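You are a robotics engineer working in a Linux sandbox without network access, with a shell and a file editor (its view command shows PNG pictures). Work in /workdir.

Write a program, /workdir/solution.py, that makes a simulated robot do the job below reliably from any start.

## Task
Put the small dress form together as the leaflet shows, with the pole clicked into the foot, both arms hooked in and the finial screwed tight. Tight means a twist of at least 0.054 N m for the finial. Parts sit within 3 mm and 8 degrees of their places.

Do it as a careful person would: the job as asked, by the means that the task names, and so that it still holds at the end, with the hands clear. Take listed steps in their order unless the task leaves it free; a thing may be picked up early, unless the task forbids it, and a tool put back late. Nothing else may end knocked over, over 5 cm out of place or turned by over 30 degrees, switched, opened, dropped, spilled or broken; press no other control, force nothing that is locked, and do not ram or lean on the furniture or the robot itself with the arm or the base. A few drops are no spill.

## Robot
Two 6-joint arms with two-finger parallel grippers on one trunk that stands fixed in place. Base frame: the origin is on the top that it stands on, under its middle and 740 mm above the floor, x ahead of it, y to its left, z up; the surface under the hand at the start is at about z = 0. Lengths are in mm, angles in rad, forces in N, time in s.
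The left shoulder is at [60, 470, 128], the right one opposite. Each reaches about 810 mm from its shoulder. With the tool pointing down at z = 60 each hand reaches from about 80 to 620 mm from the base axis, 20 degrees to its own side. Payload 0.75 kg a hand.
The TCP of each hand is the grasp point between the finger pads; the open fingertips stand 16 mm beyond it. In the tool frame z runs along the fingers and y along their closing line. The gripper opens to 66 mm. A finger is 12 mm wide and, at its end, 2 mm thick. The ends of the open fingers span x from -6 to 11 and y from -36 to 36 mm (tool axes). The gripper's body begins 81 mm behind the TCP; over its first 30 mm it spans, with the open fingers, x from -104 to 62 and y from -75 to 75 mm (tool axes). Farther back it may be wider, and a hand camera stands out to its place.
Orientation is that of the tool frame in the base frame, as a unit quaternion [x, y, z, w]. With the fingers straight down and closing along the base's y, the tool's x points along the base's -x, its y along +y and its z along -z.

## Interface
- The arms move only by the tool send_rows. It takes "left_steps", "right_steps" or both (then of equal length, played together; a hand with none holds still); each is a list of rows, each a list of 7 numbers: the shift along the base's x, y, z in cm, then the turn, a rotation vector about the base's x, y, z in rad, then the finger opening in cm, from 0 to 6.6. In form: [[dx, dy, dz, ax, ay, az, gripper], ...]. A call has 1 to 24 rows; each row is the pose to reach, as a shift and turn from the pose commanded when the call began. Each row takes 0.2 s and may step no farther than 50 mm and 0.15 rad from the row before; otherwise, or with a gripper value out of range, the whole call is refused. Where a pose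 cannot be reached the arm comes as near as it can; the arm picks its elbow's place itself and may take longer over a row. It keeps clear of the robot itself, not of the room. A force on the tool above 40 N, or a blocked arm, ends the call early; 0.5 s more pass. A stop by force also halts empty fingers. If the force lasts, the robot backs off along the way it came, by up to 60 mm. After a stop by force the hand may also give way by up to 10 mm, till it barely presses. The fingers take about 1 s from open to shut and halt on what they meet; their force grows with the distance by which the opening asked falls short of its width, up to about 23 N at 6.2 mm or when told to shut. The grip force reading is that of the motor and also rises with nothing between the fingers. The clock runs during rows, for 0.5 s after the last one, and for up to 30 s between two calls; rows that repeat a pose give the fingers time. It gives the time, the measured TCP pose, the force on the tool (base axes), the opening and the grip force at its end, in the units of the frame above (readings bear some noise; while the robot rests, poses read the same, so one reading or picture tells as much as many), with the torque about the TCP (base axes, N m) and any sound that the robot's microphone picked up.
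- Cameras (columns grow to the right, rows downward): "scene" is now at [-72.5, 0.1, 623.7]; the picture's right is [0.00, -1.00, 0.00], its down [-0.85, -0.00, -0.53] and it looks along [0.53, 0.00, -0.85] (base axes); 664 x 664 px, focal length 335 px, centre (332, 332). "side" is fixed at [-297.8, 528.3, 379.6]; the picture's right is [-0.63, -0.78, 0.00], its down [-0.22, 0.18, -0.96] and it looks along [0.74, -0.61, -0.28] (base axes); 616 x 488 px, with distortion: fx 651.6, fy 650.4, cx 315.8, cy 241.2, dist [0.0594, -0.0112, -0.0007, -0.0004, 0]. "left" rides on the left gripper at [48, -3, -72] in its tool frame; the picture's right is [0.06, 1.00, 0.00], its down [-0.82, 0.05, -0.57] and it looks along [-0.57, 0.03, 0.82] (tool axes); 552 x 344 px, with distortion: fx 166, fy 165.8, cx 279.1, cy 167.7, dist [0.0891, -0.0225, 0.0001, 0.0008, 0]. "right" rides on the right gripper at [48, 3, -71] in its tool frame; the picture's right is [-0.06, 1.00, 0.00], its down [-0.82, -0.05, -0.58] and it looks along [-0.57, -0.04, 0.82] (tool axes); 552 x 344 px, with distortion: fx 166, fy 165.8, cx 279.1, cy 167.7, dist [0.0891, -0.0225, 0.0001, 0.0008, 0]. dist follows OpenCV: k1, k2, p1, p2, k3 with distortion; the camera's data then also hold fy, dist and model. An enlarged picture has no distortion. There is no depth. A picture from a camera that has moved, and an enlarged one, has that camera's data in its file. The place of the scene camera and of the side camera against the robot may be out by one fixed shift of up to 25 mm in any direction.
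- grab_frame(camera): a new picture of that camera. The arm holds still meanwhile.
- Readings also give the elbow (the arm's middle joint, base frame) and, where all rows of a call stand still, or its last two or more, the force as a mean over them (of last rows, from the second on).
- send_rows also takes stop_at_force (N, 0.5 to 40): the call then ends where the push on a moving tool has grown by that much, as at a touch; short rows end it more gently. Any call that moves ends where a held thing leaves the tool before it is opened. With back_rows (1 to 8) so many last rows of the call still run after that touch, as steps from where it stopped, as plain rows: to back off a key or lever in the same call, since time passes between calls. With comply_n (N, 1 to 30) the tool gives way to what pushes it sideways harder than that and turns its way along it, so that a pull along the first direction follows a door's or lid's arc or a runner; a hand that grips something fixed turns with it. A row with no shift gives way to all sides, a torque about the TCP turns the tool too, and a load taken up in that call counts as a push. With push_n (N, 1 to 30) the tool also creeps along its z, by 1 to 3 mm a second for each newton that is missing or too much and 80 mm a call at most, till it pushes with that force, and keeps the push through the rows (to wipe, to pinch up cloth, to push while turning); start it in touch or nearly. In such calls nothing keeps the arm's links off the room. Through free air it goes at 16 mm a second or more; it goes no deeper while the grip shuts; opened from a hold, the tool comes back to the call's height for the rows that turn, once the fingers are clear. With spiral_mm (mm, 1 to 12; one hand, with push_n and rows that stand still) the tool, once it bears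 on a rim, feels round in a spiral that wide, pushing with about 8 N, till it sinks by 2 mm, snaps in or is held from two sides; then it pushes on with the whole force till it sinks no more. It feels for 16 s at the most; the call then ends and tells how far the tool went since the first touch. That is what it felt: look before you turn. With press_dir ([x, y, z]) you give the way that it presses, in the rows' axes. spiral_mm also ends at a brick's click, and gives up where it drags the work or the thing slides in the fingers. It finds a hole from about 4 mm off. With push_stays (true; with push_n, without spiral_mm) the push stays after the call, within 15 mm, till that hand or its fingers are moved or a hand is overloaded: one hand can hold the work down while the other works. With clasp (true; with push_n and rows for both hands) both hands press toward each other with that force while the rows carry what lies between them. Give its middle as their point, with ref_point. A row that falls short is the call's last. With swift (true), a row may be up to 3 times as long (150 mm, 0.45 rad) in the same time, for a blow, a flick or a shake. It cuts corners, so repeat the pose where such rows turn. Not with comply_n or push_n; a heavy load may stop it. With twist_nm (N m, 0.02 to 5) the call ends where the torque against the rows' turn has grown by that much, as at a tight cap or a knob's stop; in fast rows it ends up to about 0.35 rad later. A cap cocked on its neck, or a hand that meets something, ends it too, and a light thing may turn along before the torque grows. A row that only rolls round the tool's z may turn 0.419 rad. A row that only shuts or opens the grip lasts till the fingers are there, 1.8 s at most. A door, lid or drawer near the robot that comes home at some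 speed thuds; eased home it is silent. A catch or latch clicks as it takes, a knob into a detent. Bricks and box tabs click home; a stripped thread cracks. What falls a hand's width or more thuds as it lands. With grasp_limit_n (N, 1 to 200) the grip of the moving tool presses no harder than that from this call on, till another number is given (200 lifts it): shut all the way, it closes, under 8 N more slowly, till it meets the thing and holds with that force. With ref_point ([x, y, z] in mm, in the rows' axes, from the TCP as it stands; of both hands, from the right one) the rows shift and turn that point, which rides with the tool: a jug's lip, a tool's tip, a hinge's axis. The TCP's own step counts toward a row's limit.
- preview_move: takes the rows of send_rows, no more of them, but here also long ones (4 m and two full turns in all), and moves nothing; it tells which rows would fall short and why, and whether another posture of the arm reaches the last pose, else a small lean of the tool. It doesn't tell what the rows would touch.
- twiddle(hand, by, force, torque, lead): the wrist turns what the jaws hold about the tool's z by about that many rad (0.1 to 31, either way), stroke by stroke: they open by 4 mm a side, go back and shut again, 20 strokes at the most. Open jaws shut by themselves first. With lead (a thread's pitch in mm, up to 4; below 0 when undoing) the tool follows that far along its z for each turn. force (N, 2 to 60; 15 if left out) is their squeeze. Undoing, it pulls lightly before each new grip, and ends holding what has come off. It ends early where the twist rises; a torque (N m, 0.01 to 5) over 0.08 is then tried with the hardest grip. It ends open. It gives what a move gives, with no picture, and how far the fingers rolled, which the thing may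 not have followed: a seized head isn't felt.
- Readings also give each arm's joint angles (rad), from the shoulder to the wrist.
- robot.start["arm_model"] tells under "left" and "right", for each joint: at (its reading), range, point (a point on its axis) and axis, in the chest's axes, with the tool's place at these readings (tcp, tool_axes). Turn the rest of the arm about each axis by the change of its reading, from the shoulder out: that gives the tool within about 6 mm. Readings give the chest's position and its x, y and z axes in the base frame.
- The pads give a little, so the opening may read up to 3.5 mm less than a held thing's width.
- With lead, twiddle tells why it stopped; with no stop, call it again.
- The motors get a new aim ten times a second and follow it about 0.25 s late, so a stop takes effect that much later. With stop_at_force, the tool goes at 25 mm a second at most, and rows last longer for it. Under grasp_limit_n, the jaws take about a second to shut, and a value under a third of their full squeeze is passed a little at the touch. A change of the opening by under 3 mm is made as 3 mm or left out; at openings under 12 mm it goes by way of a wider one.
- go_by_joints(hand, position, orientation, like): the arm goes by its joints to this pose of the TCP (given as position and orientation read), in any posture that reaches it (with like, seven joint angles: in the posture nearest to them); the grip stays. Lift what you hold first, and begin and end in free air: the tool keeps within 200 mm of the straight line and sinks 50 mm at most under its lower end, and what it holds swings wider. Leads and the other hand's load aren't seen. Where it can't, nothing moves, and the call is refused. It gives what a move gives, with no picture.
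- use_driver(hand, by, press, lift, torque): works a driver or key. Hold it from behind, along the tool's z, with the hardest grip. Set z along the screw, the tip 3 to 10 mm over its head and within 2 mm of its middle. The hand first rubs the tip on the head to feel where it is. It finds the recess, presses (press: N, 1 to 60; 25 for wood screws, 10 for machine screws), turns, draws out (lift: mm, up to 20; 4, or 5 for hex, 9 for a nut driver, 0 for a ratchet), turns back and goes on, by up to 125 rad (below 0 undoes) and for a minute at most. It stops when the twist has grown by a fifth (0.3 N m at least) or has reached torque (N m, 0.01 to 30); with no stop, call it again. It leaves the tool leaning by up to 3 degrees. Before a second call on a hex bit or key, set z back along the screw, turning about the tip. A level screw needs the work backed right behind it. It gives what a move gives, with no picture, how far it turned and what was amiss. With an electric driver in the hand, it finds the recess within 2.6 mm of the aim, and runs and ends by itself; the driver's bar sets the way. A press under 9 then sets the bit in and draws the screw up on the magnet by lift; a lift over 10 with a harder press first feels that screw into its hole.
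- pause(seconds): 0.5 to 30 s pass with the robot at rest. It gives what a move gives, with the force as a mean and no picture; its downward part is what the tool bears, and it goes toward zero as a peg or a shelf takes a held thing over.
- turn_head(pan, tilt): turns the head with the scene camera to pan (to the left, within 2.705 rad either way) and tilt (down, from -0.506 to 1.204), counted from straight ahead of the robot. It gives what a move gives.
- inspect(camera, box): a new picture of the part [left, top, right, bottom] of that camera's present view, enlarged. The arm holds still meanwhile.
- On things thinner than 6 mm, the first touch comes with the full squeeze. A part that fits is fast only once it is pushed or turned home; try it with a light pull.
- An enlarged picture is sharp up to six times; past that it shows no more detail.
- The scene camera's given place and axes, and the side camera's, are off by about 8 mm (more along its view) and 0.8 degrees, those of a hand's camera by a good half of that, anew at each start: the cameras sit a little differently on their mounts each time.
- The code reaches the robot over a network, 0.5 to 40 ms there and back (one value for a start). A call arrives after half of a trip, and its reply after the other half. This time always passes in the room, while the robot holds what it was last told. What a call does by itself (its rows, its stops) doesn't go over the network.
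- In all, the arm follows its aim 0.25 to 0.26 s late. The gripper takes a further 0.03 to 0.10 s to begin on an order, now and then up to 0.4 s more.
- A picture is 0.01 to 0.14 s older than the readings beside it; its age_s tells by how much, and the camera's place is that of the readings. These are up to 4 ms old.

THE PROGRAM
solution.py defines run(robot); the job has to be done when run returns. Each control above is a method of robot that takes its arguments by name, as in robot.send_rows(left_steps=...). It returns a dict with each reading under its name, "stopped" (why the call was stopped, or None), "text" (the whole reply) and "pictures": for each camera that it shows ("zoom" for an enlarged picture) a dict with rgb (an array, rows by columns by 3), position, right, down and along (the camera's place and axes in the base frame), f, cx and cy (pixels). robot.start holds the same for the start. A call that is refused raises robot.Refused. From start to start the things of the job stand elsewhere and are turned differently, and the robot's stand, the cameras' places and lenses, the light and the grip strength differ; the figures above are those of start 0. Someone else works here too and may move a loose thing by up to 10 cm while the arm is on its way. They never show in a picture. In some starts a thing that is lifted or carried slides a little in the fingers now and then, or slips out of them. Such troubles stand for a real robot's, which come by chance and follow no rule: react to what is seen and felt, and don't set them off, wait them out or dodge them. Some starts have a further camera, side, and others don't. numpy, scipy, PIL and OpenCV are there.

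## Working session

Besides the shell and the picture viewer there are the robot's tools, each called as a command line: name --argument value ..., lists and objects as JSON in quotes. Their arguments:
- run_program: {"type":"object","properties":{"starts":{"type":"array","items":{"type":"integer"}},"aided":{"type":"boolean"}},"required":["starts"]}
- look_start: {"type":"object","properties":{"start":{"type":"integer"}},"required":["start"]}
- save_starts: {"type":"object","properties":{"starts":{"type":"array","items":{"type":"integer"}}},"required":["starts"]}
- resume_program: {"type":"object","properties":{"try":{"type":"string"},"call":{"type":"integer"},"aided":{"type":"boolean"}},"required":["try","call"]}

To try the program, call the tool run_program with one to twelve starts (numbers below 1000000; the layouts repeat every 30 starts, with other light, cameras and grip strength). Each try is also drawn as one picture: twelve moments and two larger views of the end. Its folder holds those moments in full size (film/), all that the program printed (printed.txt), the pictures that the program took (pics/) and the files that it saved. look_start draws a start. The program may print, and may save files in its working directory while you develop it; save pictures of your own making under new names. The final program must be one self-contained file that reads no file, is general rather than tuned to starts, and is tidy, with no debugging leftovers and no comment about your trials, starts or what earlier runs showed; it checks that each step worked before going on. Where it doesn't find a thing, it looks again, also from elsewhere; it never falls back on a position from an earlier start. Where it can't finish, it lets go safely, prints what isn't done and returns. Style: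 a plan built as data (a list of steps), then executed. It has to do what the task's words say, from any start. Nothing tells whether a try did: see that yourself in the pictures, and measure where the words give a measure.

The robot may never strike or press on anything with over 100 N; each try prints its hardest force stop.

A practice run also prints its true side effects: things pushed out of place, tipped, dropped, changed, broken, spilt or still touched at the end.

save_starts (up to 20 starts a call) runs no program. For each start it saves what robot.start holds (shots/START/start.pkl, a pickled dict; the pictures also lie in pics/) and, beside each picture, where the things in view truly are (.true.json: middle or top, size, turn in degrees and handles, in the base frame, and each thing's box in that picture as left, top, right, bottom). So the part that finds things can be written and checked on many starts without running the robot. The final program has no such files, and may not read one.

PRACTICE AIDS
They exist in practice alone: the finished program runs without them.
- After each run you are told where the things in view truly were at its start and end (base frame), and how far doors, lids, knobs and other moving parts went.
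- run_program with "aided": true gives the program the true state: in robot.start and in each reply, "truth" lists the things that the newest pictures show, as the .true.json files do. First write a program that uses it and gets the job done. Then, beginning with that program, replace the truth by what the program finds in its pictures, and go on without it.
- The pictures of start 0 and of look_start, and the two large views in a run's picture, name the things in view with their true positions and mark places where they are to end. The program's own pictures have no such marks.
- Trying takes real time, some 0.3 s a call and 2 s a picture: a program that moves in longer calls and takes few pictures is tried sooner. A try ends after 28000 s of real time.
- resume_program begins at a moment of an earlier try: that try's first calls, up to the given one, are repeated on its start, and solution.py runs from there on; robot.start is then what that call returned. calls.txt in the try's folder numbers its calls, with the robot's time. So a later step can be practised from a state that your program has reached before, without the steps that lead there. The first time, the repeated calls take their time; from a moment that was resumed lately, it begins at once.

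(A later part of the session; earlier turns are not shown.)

```bash
cd /workdir; cat src/d_shape.py src/i_find.py
```

```text
# ---------------------------------------------------------------- shapes and their edges

REACHES = (4, 2.5, 1.5, 0.8, 0.5)


class Hull:
    """A convex body as half-spaces."""

    def __init__(self, corners):
        self.corners = np.asarray(corners, float)
        planes = ConvexHull(self.corners).equations
        self.planes = planes[np.unique(np.round(planes, 3), axis=0, return_index=True)[1]]
        self.low, self.high = self.corners.min(0), self.corners.max(0)

    def at(self, p):
        moved = copy.copy(self)
        normals = self.planes[:, :3] @ p[:3, :3].T
        moved.planes = np.c_[normals, self.planes[:, 3] - normals @ p[:3, 3]]
        moved.corners = apply(p, self.corners)
        moved.low, moved.high = moved.corners.min(0), moved.corners.max(0)
        return moved

    def skin(self, spacing):
        """Points on the surface: the corners, and others about so far apart."""
        first, second = np.triu_indices(len(self.corners), 1)
        share = np.linspace(0, 1, int(2 * norm(self.high - self.low) / spacing) + 2)[:, None, None]
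        points = (self.corners[first] * share + self.corners[second] * (1 - share)).reshape(-1, 3)
        depth = np.sort(points @ self.planes[:, :3].T + self.planes[:, 3], 1)[:, -3:]
        points = points[np.argsort(-np.sum(depth > -0.05, 1), kind="stable")[:np.sum(depth[:, 2] > -0.05)]]
        return np.unique(np.vstack([self.corners, points[np.unique(points // spacing, axis=0, return_index=True)[1]]]),
                         axis=0)

    def distance(self, points):
        """Never more than the true distance; below zero inside."""
        return (points @ self.planes[:, :3].T + self.planes[:, 3]).max(-1)

    def in_way(self, eye, points):
        """Whether the body may stand between the eye and any of the points."""
        middle, reach = (self.low + self.high) / 2 - eye, norm(self.high - self.low) / 2 + 1
        rays = unit(points - eye)
        return norm(middle - np.maximum(rays @ middle, 0)[:, None] * rays).min() < reach

    def hides(self, eye, points, grow):
        start = self.planes[:, :3] @ eye + self.planes[:, 3] - grow
        rate = (points - eye) @ self.planes[:, :3].T
        cross = -start / np.where(np.abs(rate) < 1e-9, 1e-9, rate)
        enter = np.where(rate < 0, cross, 0).max(1)
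        leave = np.where(rate >= 0, cross, 1).min(1)
        return np.maximum(enter, 0) < np.minimum(leave, 1)


def box(x, y, z):
    return Hull([(a, b, c) for a in x for b in y for c in z])


def ring(z, a, b, count, flats=(0, 0)):
    """Corners of an ellipse (of a rectangle, if four) that straight sides of these half lengths draw apart."""
    angles = (np.arange(count) + 0.5) * 2 * np.pi / count
    ways = np.c_[np.cos(angles), np.sin(angles)] * (np.sqrt(2) if count == 4 else 1)
    return np.c_[ways * (a, b) + np.sign(ways) * flats, np.full(count, z)]


def cylinder(centre, radius, low, high):
    return Hull(np.vstack([ring(z, radius * 1.04, radius * 1.04, 12) for z in (low, high)]) + [*centre[:2], 0])


def cuts(length):
    return max(1, int(round(length / 2.5)))


class Shape:
    """A rigid thing as convex hulls and as the edge pieces that a picture can show of it.

    Each piece has a point, a tangent, the normals of the two faces that meet there, the way to its
    darker side (or zeros), whether it shows also inside the outline, and a weight.
    """

    def __init__(self):
        self.pieces, self.hulls = np.zeros((0, 17)), []

    def edge(self, place, start, end, normals, dark=(0, 0, 0), sharp=True, weight=1.0):
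        count, turn = cuts(norm(end - start)), place[:3, :3]
        rest = np.r_[turn @ unit(end - start), turn @ normals[0], turn @ normals[1], turn @ dark, sharp, weight]
        points = apply(place, start + (np.arange(count)[:, None] + 0.5) / count * (end - start))
        self.pieces = np.vstack([self.pieces, np.c_[points, np.tile(rest, (count, 1))]])

    def loft(self, rings, count=48, place=np.eye(4), rims=(0.5, 1.0), flats=(0, 0)):
        """A body through rings (z, half length, half width); rims weighs its two edges (None: rounded)."""
        corners = np.array([ring(*r, count, flats) for r in rings])
        after = np.roll(corners, -1, 1)
        faces = unit(np.cross(after[1:] - corners[:-1], corners[1:] - after[:-1]))
        faces = np.concatenate([np.tile(-EZ, (1, count, 1)), faces, np.tile(EZ, (1, count, 1))])
        for k in range(len(rings)):
            rim = {0: rims[0], len(rings) - 1: rims[1]}.get(k)
            for i in range(count):
                if rim != 0:
                    self.edge(place, corners[k, i], after[k, i], (faces[k, i], faces[k + 1, i]),
                              sharp=rim is not None, weight=rim or 1.0)
                if k:
                    self.edge(place, corners[k - 1, i], corners[k, i], (faces[k, i - 1], faces[k, i]), sharp=False)
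        self.hulls.append(Hull(apply(place, np.vstack([ring(*r, min(count, 16), flats) for r in rings]))))
        return self

    def band(self, rings, low, high, count=48, place=np.eye(4)):
        """A dark band round a loft."""
        z, a, b = np.array(rings, float).T
        for level, dark in ((low, EZ), (high, -EZ)):
            here, above = (ring(h, np.interp(h, z, a), np.interp(h, z, b), count) for h in (level, level + 0.1))
            for i in range(count):
                normal = unit(np.cross(here[i] - here[i - 1], above[i] - here[i]))
                self.edge(place, here[i - 1], here[i], (normal, normal), dark)
        return self

    def seams(self, rings):
        """Dark lines up the two broad sides of a loft."""
        (low, _, wide), (high, _, narrow) = rings[0], rings[-1]
        for y in (1, -1):
            normal = unit(np.array([0, y * (high - low), wide - narrow]))
            for x in (0.5, -0.5):
                ends = np.array([(x, y * (wide + 0.2), low), (x, y * (narrow + 0.2), high)])
                self.edge(np.eye(4), *ends, (normal, normal), -2 * x * EX, weight=2.0)
        return self

    def hole(self, x, z, width, facing=1):
        corners = ring(z, width / 2, width / 2, 4)
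        for i in range(4):
            inward = -unit((corners[i - 1] + corners[i]) * (1, 1, 0))
            self.edge(pose((x, 0, 0)), corners[i - 1], corners[i], (facing * EZ,) * 2, inward, weight=2.0)
        return self

    def add(self, other, place):
        ways = (other.pieces[:, 3:15].reshape(-1, 3) @ place[:3, :3].T).reshape(-1, 12)
        self.pieces = np.vstack([self.pieces, np.c_[apply(place, other.pieces[:, :3]), ways, other.pieces[:, 15:]]])
        self.hulls += [hull.at(place) for hull in other.hulls]

    def showing(self, eye):
        """Which pieces show from an eye given in the shape's own frame."""
        points = self.pieces[:, :3]
        first, second = (np.sum(self.pieces[:, k:k + 3] * (eye - points), 1) / norm(eye - points) for k in (6, 9))
        outline = (first > 0) != (second > 0)
        shows = np.where(self.pieces[:, 15] > 0, np.maximum(first, second) > 0.12, outline)
        if len(self.hulls) > 1:
            for hull in self.hulls:
                shows[shows] = ~hull.hides(eye, points[shows], -0.4)
        return shows


def seen_pieces(shape, place, view, blockers):
    """Indices, world points, tangents and dark sides of the pieces that a view can show."""
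    eye = view.camera[:3, 3]
    index = np.nonzero(shape.showing(apply(inv(place), eye)))[0]
    points = apply(place, shape.pieces[index, :3])
    keep = view.sees(points, 4)
    for hull in blockers:
        if keep.any() and hull.distance(eye) > 6 and hull.in_way(eye, points[keep]):
            keep[keep] = ~hull.hides(eye, points[keep], 0.7)
    pieces, turn = shape.pieces[index[keep]], place[:3, :3].T
    return index[keep], points[keep], pieces[:, 3:6] @ turn, pieces[:, 12:15] @ turn


def find_edges(view, points, tangents, dark, reach):
    """For each piece the picture's normal, the offset of the best edge along it, and its strength."""
    pixels, along, normals = view.frame(points, tangents)
    scale = view.f / view.depth(points)
    step = max(0.5, reach / 14)
    offsets = np.arange(-np.ceil(reach / step) - 3, np.ceil(reach / step) + 4) * step
    profile = strips(view.rgb, pixels, along, normals, offsets, np.clip(0.9 * scale, 1, 5))
    slope = gaussian_filter1d(profile, 1.6, axis=1, order=1, mode="nearest") / step
    level = gaussian_filter1d(profile.mean(2), 5, axis=1, mode="nearest") + 30
    side = np.sign(np.sum(view.slopes(points, normals) * dark, 1))[:, None]
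    strength = norm(slope) / np.sqrt(3) * (side * slope.mean(2) <= 0)
    preference = np.exp(-(offsets / reach) ** 2) / level / np.sqrt(strength / level + 0.02)
    miss, height = peaks(strength, offsets, preference)
    return normals, miss, height * step * 2 / level.mean(1)


def outline_shift(view, things, blockers, ticks):
    """The shift of the camera (x and y among ticks) that lays the edges of things on those in the picture."""
    seen = [seen_pieces(thing.shape, thing.place, view, blockers)[1:3] for thing in things]
    points, tangents = (np.vstack(column) for column in zip(*seen))
    level = cv2.GaussianBlur(view.log.mean(2), (0, 0), 1.2)
    slope = np.stack(np.gradient(level)[::-1], -1)

    def score(shift):
        pixels, _, normals = view.frame(points - shift, tangents)
        return np.minimum(np.abs(np.sum(sample(slope, pixels) * normals, 1)), 0.08).sum()

    return max((np.array([x, y, 0]) for x in ticks for y in ticks), key=score)


class Fit:
    """A fitted pose, the share of the expected edges that were there, their number, and the pose's spread.

    Shifts tells for each view by how much things seem moved in it.
    """

    def __init__(self, place, share, count, sigma, shifts):
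        self.place, self.share, self.count, self.sigma, self.shifts = place, share, count, sigma, shifts
        self.evidence = count * (2 - 1 / max(share, 0.1))


def fit_shapes(bodies, views, blockers=(), reaches=REACHES, slack=0.3):
    """Poses that lay the edges of bodies (shape, guess, sigma) on those in the views, within reaches (mm).

    Each camera may stand off its given place by about slack (mm).
    """
    places, shifts, first_shift = [guess for _, guess, _ in bodies], np.zeros((len(views), 3)), 6 * len(bodies)
    sigma = np.r_[np.concatenate([body[2] for body in bodies]), np.repeat(slack * np.ones(len(views)), 3)]
    information = np.diag(sigma ** -2.0)
    for reach in reaches:
        rows, tried = [np.zeros((0, len(sigma)))], np.zeros(len(bodies))
        misses, noises, owners, marks = [[]], [[]], [[]], [[]]
        hulls = [[hull.at(place) for hull in body[0].hulls] for body, place in zip(bodies, places)]
        for b, (shape, _, _) in enumerate(bodies):
            hiding = [*blockers, *(hull for k, some in enumerate(hulls) if k != b for hull in some)]
            for k, view in enumerate(views):
                index, points, tangents, dark = seen_pieces(shape, shifted(places[b], shifts[k]), view, hiding)
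                if len(index) < 3:
                    continue
                scale = view.f / view.depth(points)
                normals, miss, strength = find_edges(view, points, tangents, dark, max(1.5, reach * scale.mean()))
                good = strength > 0.012
                slopes = view.slopes(points[good], normals[good])
                row = np.zeros((good.sum(), len(sigma)))
                row[:, 6 * b:6 * b + 6] = np.c_[slopes, np.cross(points[good] - places[b][:3, 3], slopes)]
                row[:, first_shift + 3 * k:first_shift + 3 * k + 3] = slopes
                noise = np.hypot(0.35, 0.12 * scale[good] * max(1, reach)) * np.sqrt(1 + 0.03 / strength[good])
                rows.append(row)
                misses.append(miss[good])
                noises.append(noise / np.sqrt(shape.pieces[index[good], 16]))
                owners.append(np.full(good.sum(), b))
                marks.append(np.minimum(strength[good] / 0.07, 1))
                tried[b] += len(index)
        rows, misses, noises, owners, marks = map(np.concatenate, (rows, misses, noises, owners, marks))
        offset = np.r_[np.concatenate([gap(place, body[1]) for body, place in zip(bodies, places)]), shifts.ravel()]
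        step, gained = solve_step(rows, misses, noises, offset, information)
        places = [nudge(place, step[6 * b:6 * b + 6]) for b, place in enumerate(places)]
        shifts = shifts + step[first_shift:].reshape(-1, 3)
    counts = np.bincount(owners.astype(int), marks * (np.abs(misses - rows @ step) < 2 * noises), len(bodies))
    left = np.sqrt(np.diag(np.linalg.inv(gained + information)))
    return [Fit(place, counts[b] / max(tried[b], 1), counts[b], left[6 * b:6 * b + 6], shifts)
            for b, place in enumerate(places)]
# ---------------------------------------------------------------- finding the parts

MAP_X, MAP_Y, MAP_STEP = (-440, 200), (-470, 470), 2.0
BINS = 8


def floor_under(points):
    return BOARD_TOP * over_board(points)


def rested(part, place, way=EZ):
    """The pose moved along a way till the part just lies on the board or the table."""
    for _ in range(2):
        points = apply(place, part.skin)
        place = shifted(place, way / way[2] * (floor_under(points) - points[:, 2]).max())
    return place


def tint_of(colours, board):
    red, green, blue = np.moveaxis(colours - board, -1, 0)
    return np.stack([(red + green + blue) / 3, red - green, green - blue], -1)


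def map_points(z):
    x, y = np.meshgrid(np.arange(*MAP_X, MAP_STEP), np.arange(*MAP_Y, MAP_STEP), indexing="ij")
    return np.stack([x, y, np.full_like(x, z)], -1)


def odd_spots(views, hulls):
    """Middles and half widths of patches that differ from the board and the table and that no hull hides."""
    points = map_points(BOARD_TOP)
    top, seen = np.zeros(points.shape, np.float32), np.zeros(points.shape[:2], bool)
    for view in views:
        here = view.sees(points)
        top[here], seen = sample(view.log, view.project(points))[here], seen | here
    hidden, eye = np.zeros(seen.shape, np.uint8), views[0].camera[:3, 3]
    for hull in hulls:
        shade = eye + (hull.corners - eye) * (eye[2] - BOARD_TOP) / np.maximum(eye[2] - hull.corners[:, 2:], 100)
        outline = cv2.convexHull(((shade[:, 1::-1] - points[0, 0, 1::-1]) / MAP_STEP).astype(np.int32))
        cv2.fillConvexPoly(hidden, outline, 1)
    seen &= cv2.dilate(hidden, np.ones((5, 5), np.uint8)) == 0
    coarse, odd = np.clip((top - 2.5) * 80, 0, 255), seen.copy()
    for ground, near in ((over_board(points), over_board(points, 10)), (~over_board(points), ~over_board(points, -10))):
        filled = np.where((ground & seen)[..., None], coarse, np.median(coarse[ground & seen], 0))
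        odd &= ~near | (norm((coarse - cv2.medianBlur(filled.astype(np.uint8), 111)) / 80) > 0.27)
    solid = cv2.morphologyEx(odd.astype(np.uint8), cv2.MORPH_OPEN, np.ones((3, 3), np.uint8))
    solid = cv2.morphologyEx(solid, cv2.MORPH_CLOSE, np.ones((5, 5), np.uint8))
    depth = cv2.distanceTransform(np.pad(solid, 1), cv2.DIST_L2, 5)[1:-1, 1:-1] * MAP_STEP
    sharp = norm(cv2.morphologyEx(top, cv2.MORPH_GRADIENT, np.ones((3, 3), np.uint8))) > 0.35
    sharp &= seen & (over_board(points, -6) | ~over_board(points, 10))
    spots = []
    while depth.max() > 4.5:
        at = np.unravel_index(np.argmax(depth), depth.shape)
        away = norm(points - points[at])
        if np.sum(sharp[away < depth[at] + 12]) > 12:
            spots.append((points[at], float(depth[at])))
        depth[away < max(25, 1.5 * depth[at])] = 0
    return spots


def edge_maps(view):
    """For each of a few directions, how clear an edge of that direction lies at or beside each pixel."""
    down, right = np.gradient(view.log, axis=(0, 1))
    maps = []
    for angle in np.arange(BINS) * np.pi / BINS:
        across = norm(np.cos(angle) * right + np.sin(angle) * down)
        along = norm(np.cos(angle) * down - np.sin(angle) * right)
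        clear = np.clip((across - 1.5 * along) / 0.08, 0, 1).astype(np.float32)
        maps.append(cv2.GaussianBlur(cv2.dilate(clear, np.ones((3, 3), np.uint8)), (0, 0), 1.0))
    return np.array(maps)


def slide_over(view, maps, shape, place, blockers, reach):
    """Slides a shape's edges over the picture; gives the best match and the pose, on the same level, that has it."""
    index, points, tangents, _ = seen_pieces(shape, place, view, blockers)
    if len(index) < 12:
        return 0.0, place
    some = slice(None, None, 1 + len(index) // 120)
    pixels, _, normals = view.frame(points[some], tangents[some])
    bins = np.round(np.arctan2(normals[:, 1], normals[:, 0]) / np.pi * BINS).astype(int) % BINS
    wide = int(reach * view.f / view.depth(points).mean() / 2)
    ticks = 2 * np.arange(-wide, wide + 1)
    columns, rows = (np.clip(np.round(pixels[:, k, None]).astype(int) + ticks, 0, view.size[k] - 1) for k in (0, 1))
    weights = shape.pieces[index[some], 16]
    scores = np.tensordot(weights, maps[bins[:, None, None], rows[:, :, None], columns[:, None, :]], 1) / weights.sum()
    row, column = np.unravel_index(np.argmax(scores), scores.shape)
    middle = points.mean(0)
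    moved = view.on_level(view.project(middle) + (ticks[column], ticks[row]), middle[2])
    return scores.max(), shifted(place, moved - middle)


def tips_at(spot, reach):
    """The turns by which a thing near a spot may lie tipped over the rim of the board."""
    ways = [way for way in (EX, -EX, EY, -EY) if over_board(spot - reach * way) and not over_board(spot + reach * way)]
    return [np.zeros(3)] + [np.cross(EZ, way) * angle * DEG for way in ways for angle in (11, 22, 33)]


def hunch(view, maps, part, spot, rest, tip, blockers):
    """The best match of a part that lies in a given way somewhere near a spot."""
    period = 2 * np.pi / (part.fold if abs(rest[2, 2]) > 0.5 else min(part.fold, 1))
    size = norm(np.ptp(part.skin, axis=0)[:2] if abs(rest[2, 2]) > 0.5 else np.ptp(part.skin, axis=0))
    guesses = []
    for yaw in np.arange(0, period - 1e-6, np.clip(7 / size, 2 * DEG, 15 * DEG)):
        place = pose(spot, rot(tip) @ rot(EZ * yaw)) @ rest @ pose(-part.middle)
        place = rested(part, place, unit(view.camera[:3, 3] - spot))
        guesses.append(slide_over(view, maps, part.shape, place, blockers, 18 + size / 5))
    return max(guesses, key=lambda guess: guess[0])


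def fit_lying(part, guess, view, blockers, tilt):
    """Fits a part that lies on the floor, leaning from the guess by about tilt degrees."""
    way, sigma = unit(view.camera[:3, 3] - guess[:3, 3]), spread([4, 4, 0.3 + tilt / 4], [tilt, tilt, 8])
    for reaches in (REACHES[:-2], REACHES[-3:]):
        fit = fit_shapes([(part.shape, rested(part, guess, way), sigma)], [view], blockers, reaches)[0]
        guess = fit.place
    fit.share = min(fit.share, fit.count / (1 + 0.45 * len(seen_pieces(part.shape, guess, view, ())[0])))
    return fit


def verify(part, guess, album, blockers, tipped):
    """Fits a guess in an enlarged picture."""
    view = album.showing(apply(guess, part.skin))
    tilt = 6 if tipped else 3 if part.name == "padded arm" else 0.3
    yaws = (0, np.pi / 2) if part.name == "neck block" else (0,)
    return max((fit_lying(part, guess @ upright((0, 0, 0), yaw), view, blockers, tilt) for yaw in yaws),
               key=lambda fit: fit.share)


def shows_tint(part, place, view, board, blockers):
    points = seen_pieces(part.shape, place, view, blockers)[1]
    if part.tint is None or len(points) < 5:
        return True
    inner = np.array([(hull.low + hull.high) / 2 for hull in part.hulls(place)])
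    inner = inner[np.argmin(norm(points[:, None] - inner), 1)]
    tint = tint_of(np.median(sample(view.log, view.project(0.7 * points + 0.3 * inner)), 0), board)
    return min(TINTS, key=lambda name: norm((tint - TINTS[name]) * (0.4, 1, 1))) == part.tint
```

```bash
cd /workdir; cat lib.py rec.py ed.py ov.sh lg.sh t13.py; nproc
```

```text
import glob,pickle,sys,time; sys.path.insert(0,"/workdir")
for _f in sorted(glob.glob('/workdir/src/*.py')): exec(compile(open(_f).read(),_f,'exec'))
from PIL import Image
from mont import mont
np.set_printoptions(precision=2,suppress=True,linewidth=200)
def campose(p):
    R=np.array([p['right'],p['down'],p['along']]).T; u,_,vt=np.linalg.svd(R); return pose(p['position'],u@vt)
def pinhole(p): return p
def dots(view,pts,col=(0,255,0),im=None,S=2):
    if im is None: im=cv2.resize(view.rgb.astype(np.uint8),None,fx=S,fy=S,interpolation=cv2.INTER_CUBIC)
    pts=np.asarray(pts)
    if len(pts)==0: return im
    uv=view.project(pts)[view.depth(pts)>5] if pts.shape[1]==3 else pts
    for u in uv[view.inside(uv)]: cv2.circle(im,tuple(np.round(((u+.5)*S-.5)*16).astype(int).tolist()),16,col,-1,cv2.LINE_AA,4)
    return im
def overlay(view,shape,place,blockers=(),im=None,S=2,col=(0,255,0)):
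    return dots(view,seen_pieces(shape,place,view,blockers)[1],col,im,S)
def crop(view,im,pts,S=2,pad=25,size=400):
    uv=(view.project(pts)+.5)*S; lo=uv.min(0)-pad;hi=uv.max(0)+pad;c=(lo+hi)/2;h=(hi-lo).max()/2
    return Image.fromarray(im).crop(tuple(int(x) for x in(*(c-h),*(c+h)))).resize((size,size),Image.LANCZOS)
DEV=[]
T0=time.process_time(); T1=time.time()
def log(*a): print(*[np.round(x,1).tolist() if isinstance(x,np.ndarray) else round(float(x),2) if isinstance(x,float) else x for x in a],flush=True)
NSHOW=[0]; DUMP=[]
def show(views,fits,blockers):
    ims=[]
    for k,v in enumerate(views):
        im=None
        for (p,f),col in zip(fits,((0,255,0),(255,0,255),(0,255,255))): im=overlay(v,p.shape,shifted(f.place,f.shifts[k]),blockers,im,1,col)
        ims.append(Image.fromarray(im))
    if DUMP: pickle.dump((NSHOW[0]+1,[(cv2.imencode('.png',v.rgb.astype(np.uint8))[1],v.f,v.centre,v.camera) for v in views],[(p.name,f.place,f.shifts,f.share) for p,f in fits],[h.corners for h in blockers]),open('fits.pkl','ab'))
    NSHOW[0]+=1; mont(ims,'fit%03d.jpg'%NSHOW[0],len(ims),1)
    print('[f%d]'%NSHOW[0],end='')
import pickle,glob,numpy as np,copy,os
from PIL import Image
def strip(r):
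    r=dict(r); r['pictures']={k:{a:b for a,b in p.items() if a!='rgb'} for k,p in r.get('pictures',{}).items()}; return r
class Recorder:
    def __init__(s,robot):
        s._r=robot; s.start=robot.start; s.Refused=robot.Refused; s.n=0; s.f=open('rec.pkl','wb'); s.last=robot.start; s.truth={}
        pickle.dump(('start',{},strip(robot.start)),s.f)
    def __getattr__(s,name):
        def call(**k):
            s.n+=1
            try: r=getattr(s._r,name)(**k)
            except s.Refused as e: pickle.dump((name,k,{'refused':str(e)}),s.f); s.f.flush(); raise
            pickle.dump((name,k,strip(r)),s.f); s.f.flush(); s.last=r
            for t in r.get('truth',[]):
                if 'leaflet' not in t['name']: s.truth[t['name'],sum(u['name']==t['name'] and u['centre']<t['centre'] for u in r['truth'])]=t
            return r
        return call
def load(d):
    f=open(d+'/rec.pkl','rb'); L=[]
    while True:
        try: L.append(pickle.load(f))
        except Exception: return L
class End(BaseException): pass
class Replay:
    class Refused(Exception): pass
    def __init__(s,d,stop=10**9):
        s.d=d; s.L=load(d); s.n=0; s.stop=stop; s.files={}
        for f in sorted(glob.glob(d+'/pics/*.png'),key=lambda f:int(os.path.basename(f).split('_')[0])): s.files.setdefault(os.path.basename(f).split('_')[1][:-4],[]).append(f)
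        s.start=s.fill(s.L[0][2]); s.last=s.start
    def fill(s,r):
        r=copy.deepcopy(r)
        for k,p in r['pictures'].items(): s.file=s.files[k].pop(0); p['rgb']=np.array(Image.open(s.file).convert('RGB'))
        return r
    def __getattr__(s,name):
        def call(**k):
            s.n+=1
            if s.n>=min(len(s.L),s.stop): raise End()
            n,kk,r=s.L[s.n]
            if n!=name: print('replay diverged at',s.n,n,name); raise End()
            if 'refused' in r: raise s.Refused(r['refused'])
            s.last=s.fill(r); return s.last
        return call
def sub(f,a,b):
    p='/workdir/src/'+f; s=open(p).read(); assert s.count(a)==1,(f,s.count(a),a); open(p,'w').write(s.replace(a,b))
def cut(f,a,b,new):
    """replace from marker a up to (not including) marker b (None: end of file)"""
    p='/workdir/src/'+f; s=open(p).read(); assert s.count(a)==1,(f,s.count(a),a); i=s.index(a); j=len(s) if b is None else s.index(b,i+1); open(p,'w').write(s[:i]+new+s[j:])
#!/bin/bash
# overview of troubles in a run: ov.sh 031
for d in runs/$1_start*; do echo "## $d"; sed 's/\[f[0-9]*\]//g' $d/printed.txt | grep -E "^(plan|STRAY|STOPPED|HEARD|GAVE|DONE|twist|Traceback|CHECK|[a-z ]+: )" | cut -c1-${2:-170} | awk '{ if ($1=="plan") { gsub(/\[[-0-9., ]*\]\)/,")"); gsub(/[\x27]/,""); printf "%s | ", substr($0,6); p=1 } else { if (p) printf "\n"; p=0; print "   "$0 } }'; done
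#!/bin/bash
# lg.sh RUN_start from to : the log between two plan steps
sed 's/\[f\([0-9]*\)\]/<\1>/g' runs/$1/printed.txt | awk -v a="===== $2 " -v b="===== $(( ${3:-$2} + 1 )) " 'index($0,b){p=0} index($0,a){p=1} p' | grep -v "^\[('" | cut -c1-${4:-200}
from rec import *
import sys
np.set_printoptions(precision=1,suppress=True,linewidth=220)
L=load('runs/'+sys.argv[1]); a,b=int(sys.argv[2]),int(sys.argv[3]); names=sys.argv[4:]
for n,(c,k,r) in enumerate(L):
    if a<=n<=b:
        side='left' if 'left_steps' in k else 'right' if 'right_steps' in k else k.get('hand')
        if side:
            st=k.get(side+'_steps')
            print(n,c,side,len(st) if st else '',np.array(st[-1])*[10,10,10,57.3,57.3,57.3,10] if st else '',{x:y for x,y in k.items() if 'steps' not in x and x not in('position','orientation','hand')},'->',np.array(r.get(side+'_position',0)),'F',np.array(r.get(side+'_contact_force',0)),'w',r.get(side+'_gripper_width'),r.get(side+'_finger_force'),r.get('stopped') or '',r.get('heard') or '')
        else: print(n,c,k.get('camera'))
        for t in r.get('truth',[]):
            if any(x in t['name'] for x in names): print('       ',t['name'],t['centre'],t['tilt'],t['yaw'])
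2
```

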